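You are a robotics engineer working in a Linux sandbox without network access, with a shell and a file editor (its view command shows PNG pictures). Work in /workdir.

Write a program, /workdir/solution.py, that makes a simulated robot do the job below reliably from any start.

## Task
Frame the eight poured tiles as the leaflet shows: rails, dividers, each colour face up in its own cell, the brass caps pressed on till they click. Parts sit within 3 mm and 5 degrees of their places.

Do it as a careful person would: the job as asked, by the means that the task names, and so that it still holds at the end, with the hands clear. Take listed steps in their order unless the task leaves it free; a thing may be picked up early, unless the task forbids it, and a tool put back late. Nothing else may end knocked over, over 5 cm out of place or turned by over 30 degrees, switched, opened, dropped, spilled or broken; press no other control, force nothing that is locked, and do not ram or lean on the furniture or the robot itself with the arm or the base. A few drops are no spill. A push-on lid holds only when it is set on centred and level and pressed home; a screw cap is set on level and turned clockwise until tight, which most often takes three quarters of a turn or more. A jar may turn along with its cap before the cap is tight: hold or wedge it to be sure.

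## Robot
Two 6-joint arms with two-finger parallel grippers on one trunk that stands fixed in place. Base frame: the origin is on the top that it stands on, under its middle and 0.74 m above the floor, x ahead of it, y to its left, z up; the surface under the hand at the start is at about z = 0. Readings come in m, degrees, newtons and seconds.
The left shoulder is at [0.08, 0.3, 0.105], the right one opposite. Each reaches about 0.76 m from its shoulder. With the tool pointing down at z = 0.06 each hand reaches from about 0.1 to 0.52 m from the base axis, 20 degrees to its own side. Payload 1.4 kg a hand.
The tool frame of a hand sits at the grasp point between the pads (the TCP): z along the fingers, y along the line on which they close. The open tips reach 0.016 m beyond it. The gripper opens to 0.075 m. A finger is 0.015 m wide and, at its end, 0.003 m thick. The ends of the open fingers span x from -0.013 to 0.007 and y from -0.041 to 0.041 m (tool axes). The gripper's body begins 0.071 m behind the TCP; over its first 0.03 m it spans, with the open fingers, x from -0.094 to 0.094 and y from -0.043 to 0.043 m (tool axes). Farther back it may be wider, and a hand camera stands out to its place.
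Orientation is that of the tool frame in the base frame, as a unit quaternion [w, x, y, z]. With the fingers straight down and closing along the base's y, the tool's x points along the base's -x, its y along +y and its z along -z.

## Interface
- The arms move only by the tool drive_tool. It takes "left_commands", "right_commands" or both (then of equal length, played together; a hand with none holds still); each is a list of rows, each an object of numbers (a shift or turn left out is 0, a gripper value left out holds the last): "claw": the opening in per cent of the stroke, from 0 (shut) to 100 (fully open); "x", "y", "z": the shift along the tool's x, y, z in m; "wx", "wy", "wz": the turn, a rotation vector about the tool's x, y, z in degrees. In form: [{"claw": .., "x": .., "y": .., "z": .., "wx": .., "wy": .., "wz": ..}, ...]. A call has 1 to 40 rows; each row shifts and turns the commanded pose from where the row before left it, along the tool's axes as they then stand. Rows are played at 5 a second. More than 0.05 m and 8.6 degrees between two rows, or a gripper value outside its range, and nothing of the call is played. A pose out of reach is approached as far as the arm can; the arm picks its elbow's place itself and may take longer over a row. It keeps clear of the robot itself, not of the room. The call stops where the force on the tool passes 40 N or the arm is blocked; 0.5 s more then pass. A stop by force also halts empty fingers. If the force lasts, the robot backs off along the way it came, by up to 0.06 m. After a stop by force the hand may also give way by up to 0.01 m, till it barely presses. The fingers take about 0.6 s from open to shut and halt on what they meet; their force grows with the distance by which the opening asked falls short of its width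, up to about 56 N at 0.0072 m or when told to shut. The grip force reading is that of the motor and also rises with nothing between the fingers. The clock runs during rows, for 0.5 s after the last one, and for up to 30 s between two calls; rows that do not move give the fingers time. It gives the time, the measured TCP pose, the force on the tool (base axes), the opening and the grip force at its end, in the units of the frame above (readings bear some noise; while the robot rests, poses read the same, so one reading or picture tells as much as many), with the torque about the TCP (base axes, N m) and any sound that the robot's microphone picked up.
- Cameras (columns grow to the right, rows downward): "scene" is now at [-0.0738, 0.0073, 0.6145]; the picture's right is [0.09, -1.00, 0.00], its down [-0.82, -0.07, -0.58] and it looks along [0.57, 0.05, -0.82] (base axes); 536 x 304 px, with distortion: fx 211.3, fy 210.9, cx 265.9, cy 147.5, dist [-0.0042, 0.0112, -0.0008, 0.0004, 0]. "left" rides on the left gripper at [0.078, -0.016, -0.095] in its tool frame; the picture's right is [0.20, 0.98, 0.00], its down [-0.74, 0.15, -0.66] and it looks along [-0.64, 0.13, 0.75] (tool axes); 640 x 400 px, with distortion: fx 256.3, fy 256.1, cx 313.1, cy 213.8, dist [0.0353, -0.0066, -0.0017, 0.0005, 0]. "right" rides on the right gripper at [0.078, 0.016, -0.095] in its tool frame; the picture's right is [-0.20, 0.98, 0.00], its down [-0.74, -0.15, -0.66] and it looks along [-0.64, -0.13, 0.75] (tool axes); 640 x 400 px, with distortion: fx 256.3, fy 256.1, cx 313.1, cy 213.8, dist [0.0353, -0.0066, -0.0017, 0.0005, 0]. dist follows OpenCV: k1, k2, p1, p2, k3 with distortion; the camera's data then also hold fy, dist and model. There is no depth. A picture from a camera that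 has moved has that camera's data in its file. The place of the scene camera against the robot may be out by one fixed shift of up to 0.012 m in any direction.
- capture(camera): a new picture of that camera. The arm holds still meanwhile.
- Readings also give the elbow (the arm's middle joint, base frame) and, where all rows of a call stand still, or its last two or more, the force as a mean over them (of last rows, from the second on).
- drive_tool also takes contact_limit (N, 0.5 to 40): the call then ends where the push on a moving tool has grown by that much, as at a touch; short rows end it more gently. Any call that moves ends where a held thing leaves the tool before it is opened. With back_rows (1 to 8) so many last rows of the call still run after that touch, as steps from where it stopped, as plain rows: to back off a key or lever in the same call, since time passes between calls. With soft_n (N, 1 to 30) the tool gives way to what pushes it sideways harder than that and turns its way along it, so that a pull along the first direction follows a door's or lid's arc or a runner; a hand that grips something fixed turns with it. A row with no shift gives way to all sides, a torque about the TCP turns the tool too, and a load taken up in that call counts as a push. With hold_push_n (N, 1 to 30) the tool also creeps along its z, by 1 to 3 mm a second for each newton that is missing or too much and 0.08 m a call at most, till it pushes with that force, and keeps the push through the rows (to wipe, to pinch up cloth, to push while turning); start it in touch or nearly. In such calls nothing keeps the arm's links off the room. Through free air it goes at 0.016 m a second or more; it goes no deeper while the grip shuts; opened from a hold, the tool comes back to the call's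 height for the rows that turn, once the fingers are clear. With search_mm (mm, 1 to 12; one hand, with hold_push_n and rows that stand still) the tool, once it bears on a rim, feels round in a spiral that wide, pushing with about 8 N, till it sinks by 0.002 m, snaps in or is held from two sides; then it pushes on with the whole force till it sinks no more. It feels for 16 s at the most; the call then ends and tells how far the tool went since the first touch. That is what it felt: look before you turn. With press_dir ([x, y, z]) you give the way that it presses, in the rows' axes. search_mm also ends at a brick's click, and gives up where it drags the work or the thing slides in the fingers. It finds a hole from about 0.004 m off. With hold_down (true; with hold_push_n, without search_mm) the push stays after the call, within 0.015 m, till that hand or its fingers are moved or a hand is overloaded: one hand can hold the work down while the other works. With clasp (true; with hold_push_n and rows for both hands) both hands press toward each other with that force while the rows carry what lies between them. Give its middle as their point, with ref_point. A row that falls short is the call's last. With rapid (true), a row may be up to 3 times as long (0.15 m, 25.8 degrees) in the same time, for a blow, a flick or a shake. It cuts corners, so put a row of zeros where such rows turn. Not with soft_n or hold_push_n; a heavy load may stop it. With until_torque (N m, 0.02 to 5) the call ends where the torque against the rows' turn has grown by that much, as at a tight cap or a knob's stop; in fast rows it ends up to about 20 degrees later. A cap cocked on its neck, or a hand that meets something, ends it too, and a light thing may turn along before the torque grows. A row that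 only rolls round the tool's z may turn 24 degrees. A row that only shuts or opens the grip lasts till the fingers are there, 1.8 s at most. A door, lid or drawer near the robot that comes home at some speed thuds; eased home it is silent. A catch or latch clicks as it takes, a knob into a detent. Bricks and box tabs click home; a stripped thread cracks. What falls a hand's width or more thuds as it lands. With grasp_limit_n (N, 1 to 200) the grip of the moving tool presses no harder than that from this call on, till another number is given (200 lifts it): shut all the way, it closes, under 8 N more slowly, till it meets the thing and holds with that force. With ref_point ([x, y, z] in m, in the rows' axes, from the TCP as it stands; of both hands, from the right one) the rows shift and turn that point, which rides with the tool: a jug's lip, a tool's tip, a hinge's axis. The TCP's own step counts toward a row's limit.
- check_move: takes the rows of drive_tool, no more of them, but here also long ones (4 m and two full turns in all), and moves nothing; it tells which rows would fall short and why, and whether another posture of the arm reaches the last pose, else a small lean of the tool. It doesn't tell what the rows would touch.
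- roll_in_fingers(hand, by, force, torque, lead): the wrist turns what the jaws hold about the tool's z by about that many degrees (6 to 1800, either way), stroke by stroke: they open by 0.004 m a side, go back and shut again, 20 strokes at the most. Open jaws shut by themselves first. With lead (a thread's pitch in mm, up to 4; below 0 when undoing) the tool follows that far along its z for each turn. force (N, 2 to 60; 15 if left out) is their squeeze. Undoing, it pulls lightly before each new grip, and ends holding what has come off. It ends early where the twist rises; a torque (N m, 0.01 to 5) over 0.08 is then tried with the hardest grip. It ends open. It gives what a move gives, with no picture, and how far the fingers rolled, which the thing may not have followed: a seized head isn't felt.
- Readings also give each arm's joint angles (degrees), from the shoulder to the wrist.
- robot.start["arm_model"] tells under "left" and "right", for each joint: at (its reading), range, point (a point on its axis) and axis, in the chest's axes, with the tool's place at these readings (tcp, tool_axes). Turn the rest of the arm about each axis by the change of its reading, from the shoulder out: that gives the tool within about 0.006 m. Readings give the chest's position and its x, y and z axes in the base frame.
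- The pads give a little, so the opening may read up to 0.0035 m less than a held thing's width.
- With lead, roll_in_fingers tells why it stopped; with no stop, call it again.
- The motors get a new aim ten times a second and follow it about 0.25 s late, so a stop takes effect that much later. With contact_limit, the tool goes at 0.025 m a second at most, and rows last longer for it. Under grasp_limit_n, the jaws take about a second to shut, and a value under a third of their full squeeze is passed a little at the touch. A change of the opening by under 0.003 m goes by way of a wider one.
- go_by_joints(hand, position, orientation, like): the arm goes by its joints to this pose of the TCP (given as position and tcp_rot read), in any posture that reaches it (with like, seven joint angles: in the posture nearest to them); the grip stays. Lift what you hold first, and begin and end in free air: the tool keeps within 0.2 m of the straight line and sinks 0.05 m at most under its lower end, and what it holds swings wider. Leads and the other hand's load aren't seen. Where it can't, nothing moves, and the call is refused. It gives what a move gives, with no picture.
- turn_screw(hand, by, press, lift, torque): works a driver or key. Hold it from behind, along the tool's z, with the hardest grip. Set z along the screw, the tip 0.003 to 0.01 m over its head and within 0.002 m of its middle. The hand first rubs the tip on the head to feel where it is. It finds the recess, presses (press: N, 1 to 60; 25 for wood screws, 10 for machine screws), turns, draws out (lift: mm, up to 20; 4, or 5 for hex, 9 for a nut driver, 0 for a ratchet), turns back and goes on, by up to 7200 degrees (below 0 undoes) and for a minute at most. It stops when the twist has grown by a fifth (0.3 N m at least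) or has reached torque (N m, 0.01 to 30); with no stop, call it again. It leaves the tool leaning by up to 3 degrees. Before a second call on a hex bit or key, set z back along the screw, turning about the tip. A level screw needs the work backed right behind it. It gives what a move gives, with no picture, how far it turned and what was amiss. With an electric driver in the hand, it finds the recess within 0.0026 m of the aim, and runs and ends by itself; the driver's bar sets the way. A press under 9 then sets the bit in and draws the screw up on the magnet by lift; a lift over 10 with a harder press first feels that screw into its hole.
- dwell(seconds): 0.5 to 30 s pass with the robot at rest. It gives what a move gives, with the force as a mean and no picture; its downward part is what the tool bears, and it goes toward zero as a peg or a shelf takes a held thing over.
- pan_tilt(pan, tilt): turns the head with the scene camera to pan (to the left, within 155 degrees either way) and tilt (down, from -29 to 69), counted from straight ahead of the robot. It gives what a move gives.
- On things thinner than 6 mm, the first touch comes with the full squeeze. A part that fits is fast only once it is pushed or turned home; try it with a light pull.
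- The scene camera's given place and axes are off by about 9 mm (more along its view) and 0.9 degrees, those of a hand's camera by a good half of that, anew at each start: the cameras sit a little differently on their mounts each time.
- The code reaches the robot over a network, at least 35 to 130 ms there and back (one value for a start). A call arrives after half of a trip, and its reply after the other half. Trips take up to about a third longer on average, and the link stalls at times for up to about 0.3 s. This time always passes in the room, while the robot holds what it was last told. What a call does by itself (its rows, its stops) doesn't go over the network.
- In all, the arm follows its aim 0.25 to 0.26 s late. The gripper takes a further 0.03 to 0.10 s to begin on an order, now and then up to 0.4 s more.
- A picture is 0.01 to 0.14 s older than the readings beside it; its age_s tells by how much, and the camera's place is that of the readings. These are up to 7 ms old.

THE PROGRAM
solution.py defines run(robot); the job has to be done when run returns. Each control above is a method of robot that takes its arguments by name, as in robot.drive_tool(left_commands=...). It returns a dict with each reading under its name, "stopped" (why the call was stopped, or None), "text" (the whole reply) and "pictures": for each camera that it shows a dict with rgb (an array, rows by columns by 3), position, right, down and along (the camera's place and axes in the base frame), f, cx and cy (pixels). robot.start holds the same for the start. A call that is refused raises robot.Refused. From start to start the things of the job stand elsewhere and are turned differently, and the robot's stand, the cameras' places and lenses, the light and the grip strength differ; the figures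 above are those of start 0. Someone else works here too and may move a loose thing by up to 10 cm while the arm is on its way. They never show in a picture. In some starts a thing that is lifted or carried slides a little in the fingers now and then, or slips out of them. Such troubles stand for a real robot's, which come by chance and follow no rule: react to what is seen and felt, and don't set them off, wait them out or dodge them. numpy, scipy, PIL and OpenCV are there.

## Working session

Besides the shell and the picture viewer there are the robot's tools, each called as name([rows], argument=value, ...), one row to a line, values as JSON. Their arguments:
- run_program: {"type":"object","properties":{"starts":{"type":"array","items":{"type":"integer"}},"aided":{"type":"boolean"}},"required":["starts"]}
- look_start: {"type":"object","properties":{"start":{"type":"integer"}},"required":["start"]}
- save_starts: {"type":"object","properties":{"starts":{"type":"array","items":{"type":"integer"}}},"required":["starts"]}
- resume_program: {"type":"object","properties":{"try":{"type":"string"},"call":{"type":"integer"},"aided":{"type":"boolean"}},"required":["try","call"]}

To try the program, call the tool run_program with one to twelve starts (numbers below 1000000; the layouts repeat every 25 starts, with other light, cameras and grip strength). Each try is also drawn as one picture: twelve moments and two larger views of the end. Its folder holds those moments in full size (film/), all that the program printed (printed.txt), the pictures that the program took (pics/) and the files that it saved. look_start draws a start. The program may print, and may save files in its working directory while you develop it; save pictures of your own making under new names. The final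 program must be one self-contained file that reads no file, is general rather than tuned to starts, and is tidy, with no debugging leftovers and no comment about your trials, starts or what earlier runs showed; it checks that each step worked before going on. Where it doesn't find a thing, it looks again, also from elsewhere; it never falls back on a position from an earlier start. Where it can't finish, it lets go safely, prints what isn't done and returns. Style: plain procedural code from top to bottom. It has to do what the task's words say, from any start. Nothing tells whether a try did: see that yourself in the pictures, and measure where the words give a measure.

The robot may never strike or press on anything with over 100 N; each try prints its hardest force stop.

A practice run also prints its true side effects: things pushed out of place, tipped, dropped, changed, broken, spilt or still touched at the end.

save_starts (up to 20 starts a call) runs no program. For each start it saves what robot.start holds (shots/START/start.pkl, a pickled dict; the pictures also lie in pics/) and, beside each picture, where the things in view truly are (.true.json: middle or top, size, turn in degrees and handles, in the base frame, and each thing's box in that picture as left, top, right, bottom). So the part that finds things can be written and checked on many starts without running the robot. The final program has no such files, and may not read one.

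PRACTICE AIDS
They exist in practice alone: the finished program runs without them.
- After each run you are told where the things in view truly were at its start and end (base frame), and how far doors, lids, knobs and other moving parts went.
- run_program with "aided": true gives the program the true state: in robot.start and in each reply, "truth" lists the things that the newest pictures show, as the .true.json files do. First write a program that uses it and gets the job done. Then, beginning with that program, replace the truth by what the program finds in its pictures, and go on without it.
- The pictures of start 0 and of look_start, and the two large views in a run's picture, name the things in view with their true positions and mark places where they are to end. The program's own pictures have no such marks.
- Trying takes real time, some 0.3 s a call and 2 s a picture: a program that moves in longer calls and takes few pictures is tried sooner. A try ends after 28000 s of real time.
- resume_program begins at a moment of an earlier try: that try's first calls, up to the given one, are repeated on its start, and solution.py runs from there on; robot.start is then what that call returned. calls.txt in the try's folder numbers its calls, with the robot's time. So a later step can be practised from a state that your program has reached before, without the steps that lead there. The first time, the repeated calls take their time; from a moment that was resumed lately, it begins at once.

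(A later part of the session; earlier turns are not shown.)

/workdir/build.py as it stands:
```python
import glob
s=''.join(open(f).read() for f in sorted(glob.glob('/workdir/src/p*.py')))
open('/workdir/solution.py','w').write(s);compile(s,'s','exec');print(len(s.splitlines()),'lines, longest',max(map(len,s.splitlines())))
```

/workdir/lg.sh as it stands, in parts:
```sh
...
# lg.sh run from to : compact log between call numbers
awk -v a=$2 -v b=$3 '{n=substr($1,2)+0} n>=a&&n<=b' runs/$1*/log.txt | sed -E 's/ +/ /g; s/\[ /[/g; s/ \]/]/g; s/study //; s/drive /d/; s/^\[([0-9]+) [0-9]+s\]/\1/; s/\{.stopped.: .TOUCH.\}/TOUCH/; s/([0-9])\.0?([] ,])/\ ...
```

```bash
cd /workdir; for s in 317 318 319 320; do echo "== $s"; grep -E "PROV|PAT|tip|PRINT|real|MAKEROOM" runs/043_start$s/log.txt | sed -E 's/ +/ /g; s/\[ /[/g; s/ \]/]/g; s/^\[([0-9]+) [0-9]+s\]/\1/; s/\.0\)/)/g' | cut -c1-130 | grep -v PROV | head -90; done
```

```text
== 317
324 PAT [0. 64.] [(25, 18, 0), (-208, 5, 0), (88, 18, 0), (-238, 5, 0)]
327 tip [-9.8 0.1 -22.7] dz 24.7 [(25, 18, 0), (-208, 5, 0), (88, 18, 0), (-238, 5, 0)]
329 tip [-5. 0.5 -11.6] dz 12.6 [(25, 18, 0), (-208, 5, 0), (88, 18, 0), (-238, 5, 0)]
334 tip [-1.2 -0.3 -0.6] dz 1.1 [(25, 18, 0), (-208, 5, 0), (88, 18, 0), (-238, 5, 0)]
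335 PATTED True [(25, 18, 0), (-208, 5, 0), (88, 18, 0), (-238, 5, 0)]
481 PAT [0. -64.] [(24, 18, 0), (-40, 22, 4), (88, 18, 0), (24, 18, 0)]
484 tip [-6.7 -1.1 -24.9] dz 25.7 [(24, 18, 0), (-40, 22, 4), (88, 18, 0), (24, 18, 0)]
486 tip [-3.2 -1.4 -11.5] dz 11.9 [(24, 18, 0), (-40, 22, 4), (88, 18, 0), (24, 18, 0)]
489 tip [-1.2 -1.6 -4.6] dz 4.7 [(24, 18, 0), (-40, 22, 4), (88, 18, 0), (24, 18, 0)]
493 tip [1. 1.6 -0.9] dz 0.8 [(24, 18, 0), (-40, 18, 0), (88, 18, 0), (24, 18, 0)]
494 PATTED True [(24, 18, 0), (-40, 18, 0), (88, 18, 0), (24, 18, 0)]
518 PAT [0. 0.] [(24, 18, 0), (-39, 18, 0), (88, 18, 0), (24, 18, 0)]
521 tip [-4.7 -1.3 -25.] dz 25.4 [(24, 18, 0), (-39, 18, 0), (88, 18, 0), (24, 18, 0)]
523 tip [-2.3 0. -13.6] dz 13.8 [(24, 18, 0), (-39, 18, 0), (88, 18, 0), (24, 18, 0)]
526 tip [-0.3 0.5 -0.2] dz 0.3 [(24, 18, 0), (-39, 18, 0), (88, 18, 0), (24, 18, 0)]
527 PATTED True [(24, 18, 0), (-39, 18, 0), (88, 18, 0), (24, 18, 0)]
527 PAT [0. 64.] [(24, 18, 0), (-39, 18, 0), (88, 18, 0), (24, 18, 0)]
530 tip [-5.8 1.6 -24.] dz 24.7 [(24, 18, 0), (-39, 18, 0), (88, 18, 0), (24, 18, 0)]
532 tip [-2.3 1. -14.1] dz 14.3 [(24, 18, 0), (-39, 18, 0), (88, 18, 0), (24, 18, 0)]
534 tip [-0.8 0.5 -0.] dz 0.2 [(24, 18, 0), (-39, 18, 0), (88, 18, 0), (24, 18, 0)]
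535 PATTED True [(24, 18, 0), (-39, 18, 0), (88, 18, 0), (24, 18, 0)]
535 PAT [0. -64.] [(24, 18, 0), (-39, 18, 0), (88, 18, 0), (24, 18, 0)]
538 tip [-5.3 -3.2 -24.4] dz 24.9 [(24, 18, 0), (-39, 18, 0), (88, 18, 0), (24, 18, 0)]
540 tip [-1.8 -0.7 -12.] dz 12.0 [(24, 18, 0), (-39, 18, 0), (88, 18, 0), (24, 18, 0)]
543 tip [-0.5 1. -0.3] dz 0.4 [(24, 18, 0), (-39, 18, 0), (88, 18, 0), (24, 18, 0)]
544 PATTED True [(24, 18, 0), (-39, 18, 0), (88, 18, 0), (24, 18, 0)]
633 PAT [0. 0.] [(24, 18, 0), (-39, 18, 0), (88, 18, 0), (24, 18, 0)]
636 tip [-6.2 -0.1 -22.7] dz 23.5 [(24, 18, 0), (-39, 18, 0), (88, 18, 0), (24, 18, 0)]
638 tip [-1.2 -0.1 -12.6] dz 12.6 [(24, 18, 0), (-39, 18, 0), (88, 18, 0), (24, 18, 0)]
640 tip [0.2 0.8 -0.7] dz 0.7 [(24, 18, 0), (-39, 18, 0), (88, 18, 0), (24, 18, 0)]
641 PATTED True [(24, 18, 0), (-39, 18, 0), (88, 18, 0), (24, 18, 0)]
641 PAT [0. 64.] [(24, 18, 0), (-39, 18, 0), (88, 18, 0), (24, 18, 0)]
644 tip [-5.7 2.3 -23.7] dz 24.4 [(24, 18, 0), (-39, 18, 0), (88, 18, 0), (24, 18, 0)]
646 tip [-1.8 0.1 -13.4] dz 13.5 [(24, 18, 0), (-39, 18, 0), (88, 18, 0), (24, 18, 0)]
649 tip [-0.5 -0.4 -0.4] dz 0.5 [(24, 18, 0), (-39, 18, 0), (88, 18, 0), (24, 18, 0)]
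650 PATTED True [(24, 18, 0), (-39, 18, 0), (88, 18, 0), (24, 18, 0)]
650 PAT [0. -64.] [(24, 18, 0), (-39, 18, 0), (88, 18, 0), (24, 18, 0)]
653 tip [-6.7 -2.1 -24.2] dz 25.1 [(24, 18, 0), (-39, 18, 0), (88, 18, 0), (24, 18, 0)]
655 tip [-2.1 0.4 -10.6] dz 10.7 [(24, 18, 0), (-39, 18, 0), (88, 18, 0), (24, 18, 0)]
658 tip [-1.9 0.8 -9.4] dz 9.6 [(24, 18, 0), (-39, 18, 0), (88, 18, 0), (24, 18, 0)]
661 tip [-1.5 0.3 -0.7] dz 1.0 [(24, 18, 0), (-39, 18, 0), (88, 18, 0), (24, 18, 0)]
662 PATTED True [(24, 18, 0), (-39, 18, 0), (88, 18, 0), (24, 18, 0)]
662 PAT [0. 0.] [(24, 18, 0), (-39, 18, 0), (88, 18, 0), (24, 18, 0)]
662 PATTED False [(24, 18, 0), (-39, 18, 0), (88, 18, 0), (24, 18, 0)]
662 PRINT A short divider has left its notch
662 MAKEROOM short divider
679 MAKEROOM short divider
697 MAKEROOM short divider
715 MAKEROOM short divider
733 PAT [0. 64.] [(24, 18, 0), (-40, 18, 0), (88, 18, 0), (24, 18, 0)]
736 tip [-12.5 0.5 -22.9] dz 26.0 [(24, 18, 0), (-40, 18, 0), (88, 18, 0), (24, 18, 0)]
738 tip [-4.5 -0.5 -11.2] dz 12.1 [(24, 18, 0), (-40, 18, 0), (88, 18, 0), (24, 18, 0)]
742 tip [-0.8 0.6 -1.6] dz 1.7 [(24, 18, 0), (-40, 18, 0), (88, 18, 0), (24, 18, 0)]
743 PATTED True [(24, 18, 0), (-40, 18, 0), (88, 18, 0), (24, 18, 0)]
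743 PAT [0. -64.] [(24, 18, 0), (-40, 18, 0), (88, 18, 0), (24, 18, 0)]
746 tip [-5.6 -0.9 -24.3] dz 24.9 [(24, 18, 0), (-40, 18, 0), (88, 18, 0), (24, 18, 0)]
748 tip [-2.7 -0.7 -11.8] dz 12.1 [(24, 18, 0), (-40, 18, 0), (88, 18, 0), (24, 18, 0)]
751 tip [-0.6 -0.4 -0.9] dz 0.9 [(24, 18, 0), (-40, 18, 0), (88, 18, 0), (24, 18, 0)]
752 PATTED True [(24, 18, 0), (-40, 18, 0), (88, 18, 0), (24, 18, 0)]
879 real 1440.4965507984161
== 318
804 PAT [0. 64.] [(325, 18, 0), (389, 18, 0), (325, 18, 0), (262, 20, 26)]
807 tip [-5.9 -0.6 -24.6] dz 25.2 [(325, 18, 0), (389, 18, 0), (325, 18, 0), (262, 20, 26)]
809 tip [-1.5 -1.2 -12.] dz 12.1 [(325, 18, 0), (389, 18, 0), (325, 18, 0), (262, 20, 26)]
811 tip [0.2 0.3 -0.2] dz 0.2 [(325, 18, 0), (389, 18, 0), (325, 18, 0), (262, 20, 26)]
812 PATTED True [(325, 18, 0), (389, 18, 0), (325, 18, 0), (262, 20, 26)]
812 PAT [0. 0.] [(325, 18, 0), (389, 18, 0), (325, 18, 0), (262, 20, 26)]
815 tip [-4.4 0.9 -25.4] dz 25.7 [(325, 18, 0), (389, 18, 0), (325, 18, 0), (262, 20, 26)]
817 tip [-2.2 0.8 -12.7] dz 12.9 [(325, 18, 0), (389, 18, 0), (325, 18, 0), (262, 20, 26)]
819 tip [-0.2 1.3 -0.1] dz 0.2 [(325, 18, 0), (389, 18, 0), (325, 18, 0), (262, 20, 26)]
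820 PATTED True [(325, 18, 0), (389, 18, 0), (325, 18, 0), (262, 20, 26)]
866 PAT [0. 64.] [(325, 18, 0), (389, 18, 0), (325, 18, 0), (261, 18, 0)]
869 tip [-5.2 -0. -26.5] dz 27.0 [(325, 18, 0), (389, 18, 0), (325, 18, 0), (261, 18, 0)]
871 tip [-1.7 0.9 -11.2] dz 11.4 [(325, 18, 0), (389, 18, 0), (325, 18, 0), (261, 18, 0)]
873 tip [0.5 1.8 -0.5] dz 0.4 [(325, 18, 0), (389, 18, 0), (325, 18, 0), (261, 18, 0)]
874 PATTED True [(325, 18, 0), (389, 18, 0), (325, 18, 0), (261, 18, 0)]
874 PAT [0. -64.] [(325, 18, 0), (389, 18, 0), (325, 18, 0), (261, 18, 0)]
877 tip [-6.2 0.6 -25.3] dz 26.0 [(325, 18, 0), (389, 18, 0), (325, 18, 0), (261, 18, 0)]
879 tip [-1.3 1.4 -12.] dz 12.0 [(325, 18, 0), (389, 18, 0), (325, 18, 0), (261, 18, 0)]
881 tip [0.2 1.1 -0.1] dz 0.1 [(325, 18, 0), (389, 18, 0), (325, 18, 0), (261, 18, 0)]
882 PATTED True [(325, 18, 0), (389, 18, 0), (325, 18, 0), (261, 18, 0)]
882 PAT [0. 0.] [(325, 18, 0), (389, 18, 0), (325, 18, 0), (261, 18, 0)]
885 tip [-3.5 1. -26.] dz 26.2 [(325, 18, 0), (389, 18, 0), (325, 18, 0), (261, 18, 0)]
887 tip [-1.8 0.3 -11.4] dz 11.6 [(325, 18, 0), (389, 18, 0), (325, 18, 0), (261, 18, 0)]
889 tip [0.4 0.8 -0.3] dz 0.2 [(325, 18, 0), (389, 18, 0), (325, 18, 0), (261, 18, 0)]
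890 PATTED True [(325, 18, 0), (389, 18, 0), (325, 18, 0), (261, 18, 0)]
979 PAT [0. 64.] [(325, 18, 0), (389, 18, 0), (326, 18, 0), (261, 18, 0)]
982 tip [-4. 1.2 -25.3] dz 25.6 [(325, 18, 0), (389, 18, 0), (326, 18, 0), (261, 18, 0)]
984 tip [-1.4 -0. -13.2] dz 13.2 [(325, 18, 0), (389, 18, 0), (326, 18, 0), (261, 18, 0)]
986 tip [-0.1 0.8 -0.4] dz 0.4 [(325, 18, 0), (389, 18, 0), (326, 18, 0), (261, 18, 0)]
987 PATTED True [(325, 18, 0), (389, 18, 0), (326, 18, 0), (261, 18, 0)]
987 PAT [0. -64.] [(325, 18, 0), (389, 18, 0), (326, 18, 0), (261, 18, 0)]
990 tip [-4.2 -0.6 -24.6] dz 24.9 [(325, 18, 0), (389, 18, 0), (326, 18, 0), (261, 18, 0)]
992 tip [-2. 1.8 -13.5] dz 13.6 [(325, 18, 0), (389, 18, 0), (326, 18, 0), (261, 18, 0)]
994 tip [-0.2 3. -0.1] dz 0.2 [(325, 18, 0), (389, 18, 0), (326, 18, 0), (261, 18, 0)]
995 PATTED True [(325, 18, 0), (389, 18, 0), (326, 18, 0), (261, 18, 0)]
995 PAT [0. 0.] [(325, 18, 0), (389, 18, 0), (326, 18, 0), (261, 18, 0)]
998 tip [-4.8 2.5 -24.7] dz 25.2 [(325, 18, 0), (389, 18, 0), (326, 18, 0), (261, 18, 0)]
1000 tip [-1.1 0.7 -12.7] dz 12.7 [(325, 18, 0), (389, 18, 0), (326, 18, 0), (261, 18, 0)]
1002 tip [0.6 0.6 -0.5] dz 0.4 [(325, 18, 0), (389, 18, 0), (326, 18, 0), (261, 18, 0)]
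1003 PATTED True [(325, 18, 0), (389, 18, 0), (326, 18, 0), (261, 18, 0)]
1003 PAT [0. 0.] [(325, 18, 0), (389, 18, 0), (326, 18, 0), (261, 18, 0)]
1003 PATTED False [(325, 18, 0), (389, 18, 0), (326, 18, 0), (261, 18, 0)]
1003 PRINT A short divider has left its notch
1003 MAKEROOM short divider
1020 MAKEROOM short divider
1037 MAKEROOM short divider
1054 MAKEROOM short divider
1121 PAT [0. 64.] [(327, 18, 0), (391, 18, 0), (327, 18, 0), (263, 18, 0)]
1124 tip [-4.1 2.6 -27.1] dz 27.3 [(327, 18, 0), (391, 18, 0), (327, 18, 0), (263, 18, 0)]
1126 tip [-1.8 0.7 -12.6] dz 12.7 [(327, 18, 0), (391, 18, 0), (327, 18, 0), (263, 18, 0)]
1128 tip [-0.2 -0.7 -0.4] dz 0.4 [(327, 18, 0), (391, 18, 0), (327, 18, 0), (263, 18, 0)]
1129 PATTED True [(327, 18, 0), (391, 18, 0), (327, 18, 0), (263, 18, 0)]
1129 PAT [0. -64.] [(327, 18, 0), (391, 18, 0), (327, 18, 0), (263, 18, 0)]
1132 tip [-3.8 -0.7 -24.5] dz 24.8 [(327, 18, 0), (391, 18, 0), (327, 18, 0), (263, 18, 0)]
1134 tip [-3.1 1.7 -12.8] dz 13.1 [(327, 18, 0), (391, 18, 0), (327, 18, 0), (263, 18, 0)]
1136 tip [-1.4 2.4 0.] dz 0.2 [(327, 18, 0), (391, 18, 0), (327, 18, 0), (263, 18, 0)]
1137 PATTED True [(327, 18, 0), (391, 18, 0), (327, 18, 0), (263, 18, 0)]
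1280 real 2425.3519747257233
== 319
362 PAT [0. 64.] [(325, 18, 0), (388, 22, 4), (48, 5, 0), (89, 5, 0)]
365 tip [-6.8 0.4 -24.1] dz 24.9 [(325, 18, 0), (388, 22, 4), (48, 5, 0), (89, 5, 0)]
367 tip [-2.9 0.2 -11.1] dz 11.5 [(325, 18, 0), (388, 22, 4), (48, 5, 0), (89, 5, 0)]
370 tip [-2.1 0.2 -4.6] dz 4.9 [(325, 18, 0), (388, 22, 4), (48, 5, 0), (89, 5, 0)]
374 tip [-2.4 -0.7 -4.6] dz 5.0 [(325, 18, 0), (388, 22, 4), (48, 5, 0), (89, 5, 0)]
378 tip [-3.6 -0.6 -4.] dz 4.6 [(325, 19, 14), (388, 22, 4), (48, 5, 0), (89, 5, 0)]
382 tip [-2.1 -1.6 -0.4] dz 0.7 [(324, 18, 0), (388, 18, 0), (48, 5, 0), (89, 5, 0)]
383 PATTED True [(324, 18, 0), (388, 18, 0), (48, 5, 0), (89, 5, 0)]
671 PAT [0. 64.] [(325, 18, 0), (388, 18, 0), (261, 18, 0), (324, 18, 0)]
674 tip [-4.9 -1.7 -22.9] dz 23.4 [(325, 18, 0), (388, 18, 0), (261, 18, 0), (324, 18, 0)]
676 tip [-4.6 -0.6 -11.8] dz 12.4 [(325, 18, 0), (388, 18, 0), (261, 18, 0), (324, 18, 0)]
679 tip [-1.9 -0.9 -0.5] dz 0.8 [(325, 18, 0), (388, 18, 0), (261, 18, 0), (324, 18, 0)]
680 PATTED True [(325, 18, 0), (388, 18, 0), (261, 18, 0), (324, 18, 0)]
680 PAT [0. 0.] [(325, 18, 0), (388, 18, 0), (261, 18, 0), (324, 18, 0)]
683 tip [-6.1 -2.2 -23.2] dz 23.9 [(325, 18, 0), (388, 18, 0), (261, 18, 0), (324, 18, 0)]
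685 tip [-2.9 -0.6 -10.9] dz 11.2 [(325, 18, 0), (388, 18, 0), (261, 18, 0), (324, 18, 0)]
688 tip [-1.1 -0.7 -0.8] dz 1.0 [(325, 18, 0), (388, 18, 0), (261, 18, 0), (324, 18, 0)]
689 PATTED True [(325, 18, 0), (388, 18, 0), (261, 18, 0), (324, 18, 0)]
689 PAT [0. -64.] [(325, 18, 0), (388, 18, 0), (261, 18, 0), (324, 18, 0)]
692 tip [-4.4 -1.2 -24.6] dz 25.0 [(325, 18, 0), (388, 18, 0), (261, 18, 0), (324, 18, 0)]
694 tip [-4.3 -1.7 -11.2] dz 11.8 [(325, 18, 0), (388, 18, 0), (261, 18, 0), (324, 18, 0)]
697 tip [-2.4 -1.6 -0.6] dz 1.0 [(325, 18, 0), (388, 18, 0), (261, 18, 0), (324, 18, 0)]
698 PATTED True [(325, 18, 0), (388, 18, 0), (261, 18, 0), (324, 18, 0)]
787 PAT [0. 64.] [(324, 18, 0), (387, 18, 0), (260, 18, 0), (323, 18, 0)]
790 tip [-5.8 -0. -25.3] dz 26.0 [(324, 18, 0), (387, 18, 0), (260, 18, 0), (323, 18, 0)]
792 tip [-3.3 -0.4 -11.] dz 11.4 [(324, 18, 0), (387, 18, 0), (260, 18, 0), (323, 18, 0)]
795 tip [-2. -1. -0.7] dz 1.0 [(324, 18, 0), (387, 18, 0), (260, 18, 0), (323, 18, 0)]
796 PATTED True [(324, 18, 0), (387, 18, 0), (260, 18, 0), (323, 18, 0)]
796 PAT [0. 0.] [(324, 18, 0), (387, 18, 0), (260, 18, 0), (323, 18, 0)]
799 tip [-8. -0.9 -25.3] dz 26.3 [(324, 18, 0), (387, 18, 0), (260, 18, 0), (323, 18, 0)]
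801 tip [-1.8 -0.3 -10.2] dz 10.3 [(324, 18, 0), (387, 18, 0), (260, 18, 0), (323, 18, 0)]
804 tip [-0.8 -1.2 -0.9] dz 1.0 [(324, 18, 0), (387, 18, 0), (260, 18, 0), (323, 18, 0)]
805 PATTED True [(324, 18, 0), (387, 18, 0), (260, 18, 0), (323, 18, 0)]
805 PAT [0. -64.] [(324, 18, 0), (387, 18, 0), (260, 18, 0), (323, 18, 0)]
808 tip [-4.2 -0.8 -23.7] dz 24.1 [(324, 18, 0), (387, 18, 0), (260, 18, 0), (323, 18, 0)]
810 tip [-3.6 -1.4 -11.] dz 11.5 [(324, 18, 0), (387, 18, 0), (260, 18, 0), (323, 18, 0)]
813 tip [-2.7 -2.1 -0.8] dz 1.3 [(324, 18, 0), (387, 18, 0), (260, 18, 0), (323, 18, 0)]
814 PATTED True [(324, 18, 0), (387, 18, 0), (260, 18, 0), (323, 18, 0)]
814 PAT [0. 0.] [(324, 18, 0), (387, 18, 0), (260, 18, 0), (323, 18, 0)]
814 PATTED False [(324, 18, 0), (387, 18, 0), (260, 18, 0), (323, 18, 0)]
814 PRINT A short divider has left its notch
814 MAKEROOM short divider
831 MAKEROOM short divider
849 MAKEROOM short divider
866 MAKEROOM short divider
883 PAT [0. -64.] [(324, 18, 0), (387, 18, 0), (260, 18, 0), (323, 18, 0)]
886 tip [-6. -2.6 -23.3] dz 24.0 [(324, 18, 0), (387, 18, 0), (260, 18, 0), (323, 18, 0)]
888 tip [-2.7 -1.4 -13.1] dz 13.4 [(324, 18, 0), (387, 18, 0), (260, 18, 0), (323, 18, 0)]
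891 tip [-2.4 -0.5 -0.6] dz 1.0 [(324, 18, 0), (387, 18, 0), (260, 18, 0), (323, 18, 0)]
892 PATTED True [(324, 18, 0), (387, 18, 0), (260, 18, 0), (323, 18, 0)]
975 PAT [0. 64.] [(323, 18, 0), (387, 18, 0), (260, 18, 0), (323, 18, 0)]
978 tip [-5.6 -0.9 -24.9] dz 25.5 [(323, 18, 0), (387, 18, 0), (260, 18, 0), (323, 18, 0)]
980 tip [-3.3 -1.7 -11.6] dz 12.0 [(323, 18, 0), (387, 18, 0), (260, 18, 0), (323, 18, 0)]
983 tip [-1. -1.6 -0.9] dz 1.0 [(323, 18, 0), (387, 18, 0), (260, 18, 0), (323, 18, 0)]
984 PATTED True [(323, 18, 0), (387, 18, 0), (260, 18, 0), (323, 18, 0)]
1155 real 2027.6327393054962
== 320
73 PRINT Trying again: the long rail is not under the fingers
120 PRINT Trying again: the left arm stopped: stopped in row 8 (left hand): the held thing left the tool; the commanded pose is no
371 PAT [0. 64.] [(27, 18, 0), (90, 18, 0), (-202, 5, 0), (-331, 5, 0)]
374 tip [-11.9 -2.3 -21.2] dz 24.2 [(27, 18, 0), (90, 18, 0), (-202, 5, 0), (-331, 5, 0)]
376 tip [-5.3 -1.1 -9.7] dz 11.0 [(27, 18, 0), (90, 18, 0), (-202, 5, 0), (-331, 5, 0)]
378 tip [-0.6 0.6 -0.7] dz 0.9 [(27, 18, 0), (90, 18, 0), (-202, 5, 0), (-331, 5, 0)]
379 PATTED True [(27, 18, 0), (90, 18, 0), (-202, 5, 0), (-331, 5, 0)]
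562 PAT [0. 64.] [(26, 18, 0), (90, 18, 0), (-38, 22, 4), (27, 22, 4)]
565 tip [-11.9 1.3 -23.9] dz 26.7 [(26, 18, 0), (90, 18, 0), (-38, 22, 4), (27, 22, 4)]
567 tip [-6. -0.6 -11.2] dz 12.7 [(26, 18, 0), (90, 18, 0), (-38, 22, 4), (27, 22, 4)]
572 tip [-0.2 -0.6 -0.5] dz 0.6 [(26, 18, 0), (90, 18, 0), (-38, 22, 4), (27, 22, 4)]
573 PATTED True [(26, 18, 0), (90, 18, 0), (-38, 22, 4), (27, 22, 4)]
573 PAT [0. 0.] [(26, 18, 0), (90, 18, 0), (-38, 22, 4), (27, 22, 4)]
576 tip [-6.2 -0.2 -23.4] dz 24.2 [(26, 18, 0), (90, 18, 0), (-38, 22, 4), (27, 22, 4)]
578 tip [-1.1 -3.1 -12.] dz 12.0 [(26, 18, 0), (90, 18, 0), (-38, 22, 4), (27, 22, 4)]
581 tip [-1.3 -1.7 -4.1] dz 4.2 [(26, 18, 0), (90, 18, 0), (-38, 22, 4), (27, 22, 4)]
585 tip [1.2 0.5 -4.6] dz 4.3 [(26, 18, 0), (90, 18, 0), (-38, 22, 4), (27, 22, 4)]
589 tip [-0. 1. -0.2] dz 0.2 [(26, 18, 0), (90, 18, 0), (-38, 22, 4), (27, 18, 0)]
590 PATTED True [(26, 18, 0), (90, 18, 0), (-38, 22, 4), (27, 18, 0)]
590 PAT [0. -64.] [(26, 18, 0), (90, 18, 0), (-38, 22, 4), (27, 18, 0)]
593 tip [-7.4 -2.5 -24.5] dz 25.4 [(26, 18, 0), (90, 18, 0), (-38, 22, 4), (27, 18, 0)]
595 tip [-2.6 1.6 -13.4] dz 13.6 [(26, 18, 0), (90, 18, 0), (-38, 22, 4), (27, 18, 0)]
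599 tip [0.3 0.5 -4.9] dz 4.8 [(26, 18, 0), (90, 18, 0), (-38, 22, 4), (27, 18, 0)]
603 tip [-0.8 1.3 -4.] dz 4.1 [(27, 18, 0), (90, 18, 0), (-37, 22, 4), (27, 18, 0)]
607 tip [-2.1 1.2 -3.8] dz 4.1 [(27, 18, 0), (90, 18, 0), (-37, 22, 4), (27, 18, 0)]
610 tip [-0.8 1.3 0.] dz 0.1 [(27, 18, 0), (90, 18, 0), (-37, 18, 0), (27, 18, 0)]
611 PATTED True [(27, 18, 0), (90, 18, 0), (-37, 18, 0), (27, 18, 0)]
700 PAT [0. 64.] [(26, 18, 0), (90, 18, 0), (-38, 18, 0), (26, 18, 0)]
703 tip [-5.7 -0.9 -24.4] dz 25.1 [(26, 18, 0), (90, 18, 0), (-38, 18, 0), (26, 18, 0)]
705 tip [-2.5 0.5 -13.] dz 13.3 [(26, 18, 0), (90, 18, 0), (-38, 18, 0), (26, 18, 0)]
708 tip [-0.1 1.3 -0.4] dz 0.4 [(26, 18, 0), (90, 18, 0), (-38, 18, 0), (26, 18, 0)]
709 PATTED True [(26, 18, 0), (90, 18, 0), (-38, 18, 0), (26, 18, 0)]
709 PAT [0. 0.] [(26, 18, 0), (90, 18, 0), (-38, 18, 0), (26, 18, 0)]
712 tip [-4.4 0. -25.3] dz 25.6 [(26, 18, 0), (90, 18, 0), (-38, 18, 0), (26, 18, 0)]
714 tip [-4. 0.6 -13.4] dz 13.9 [(26, 18, 0), (90, 18, 0), (-38, 18, 0), (26, 18, 0)]
717 tip [-1.4 0.1 -0.2] dz 0.4 [(26, 18, 0), (90, 18, 0), (-38, 18, 0), (26, 18, 0)]
718 PATTED True [(26, 18, 0), (90, 18, 0), (-38, 18, 0), (26, 18, 0)]
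718 PAT [0. -64.] [(26, 18, 0), (90, 18, 0), (-38, 18, 0), (26, 18, 0)]
721 tip [-3.8 -0.9 -25.1] dz 25.4 [(26, 18, 0), (90, 18, 0), (-38, 18, 0), (26, 18, 0)]
723 tip [-3.4 -1.5 -12.8] dz 13.2 [(26, 18, 0), (90, 18, 0), (-38, 18, 0), (26, 18, 0)]
727 tip [-1.3 -0.4 -4.] dz 4.2 [(26, 18, 0), (90, 18, 0), (-38, 18, 0), (26, 18, 0)]
730 tip [-1. 0.1 -0.4] dz 0.5 [(26, 18, 0), (90, 18, 0), (-38, 18, 0), (26, 18, 0)]
731 PATTED True [(26, 18, 0), (90, 18, 0), (-38, 18, 0), (26, 18, 0)]
731 PAT [0. -64.] [(26, 18, 0), (90, 18, 0), (-38, 18, 0), (26, 18, 0)]
731 PATTED False [(26, 18, 0), (90, 18, 0), (-38, 18, 0), (26, 18, 0)]
731 PRINT A short divider has left its notch
731 MAKEROOM short divider
748 MAKEROOM short divider
766 MAKEROOM short divider
784 MAKEROOM short divider
853 PAT [0. 0.] [(25, 18, 0), (89, 18, 0), (-39, 18, 0), (25, 18, 0)]
856 tip [-4.8 1.1 -26.6] dz 27.1 [(25, 18, 0), (89, 18, 0), (-39, 18, 0), (25, 18, 0)]
858 tip [-2.2 -0.4 -12.4] dz 12.6 [(25, 18, 0), (89, 18, 0), (-39, 18, 0), (25, 18, 0)]
863 tip [-0.9 0.7 -0.6] dz 0.8 [(25, 18, 0), (89, 18, 0), (-39, 18, 0), (25, 18, 0)]
864 PATTED True [(25, 18, 0), (89, 18, 0), (-39, 18, 0), (25, 18, 0)]
977 real 1814.4205765724182
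```

```bash
cd /workdir; grep -h "real" runs/040_start*/log.txt | tr '\n' ' '; echo; uptime; ps -eo pid,pcpu,etime,cmd --sort=-pcpu | head -4; rm -f runs/043*/view_*.pkl runs/043*/v0*.jpg runs/043*/v1*.jpg; rm -rf runs/043*/pics; python3 build.py; python3 dev/lint.py; cp solution.py dev/built_044.py; cp -r src dev/src_044; wc -l solution.py; grep -nE "open\(|pickle|truth|exec" solution.py; du -sh /workdir
```

```text
[663 841s] real 1221.2645354270935 [722 973s] real 1400.9854180812836 [589 847s] real 1184.8437526226044 [731 901s] real 1301.131008386612 [615 826s] real 1172.5333950519562 [624 800s] real 1147.1920428276062 [667 865s] real 1266.460541009903 [687 902s] real 1277.6223895549774 [636 868s] real 1177.897319316864 [662 890s] real 1267.568499326706 [568 775s] real 1049.96355342865 [615 849s] real 1147.7026903629303 
 19:47:37 up  7:11,  0 users,  load average: 0.09, 0.14, 0.18
  PID %CPU     ELAPSED CMD
    1  0.8    07:11:48 /process_api --firecracker-init --addr 0.0.0.0:2024 --max-ws-buffer-size 32768 --block-local-connections --log-vsock-port 5002 --control-vsock-port 5001 --listen-vsock-port 2024 --tcp-readiness-only --auth-required
  445  0.4    07:11:41 [kdamond.0]
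2404 lines, longest 128
unused globals ['run']
finger shadows {'x', 'side', 'y'}
find_mount shadows {'side'}
hand_masks shadows {'side'}
hand_balls shadows {'side'}
views_around shadows {'side'}
grasps shadows {'x', 'kind', 'side', 'y'}
flipping_grasps shadows {'kind', 'side'}
[]
2404 solution.py
5.7G	/workdir
```

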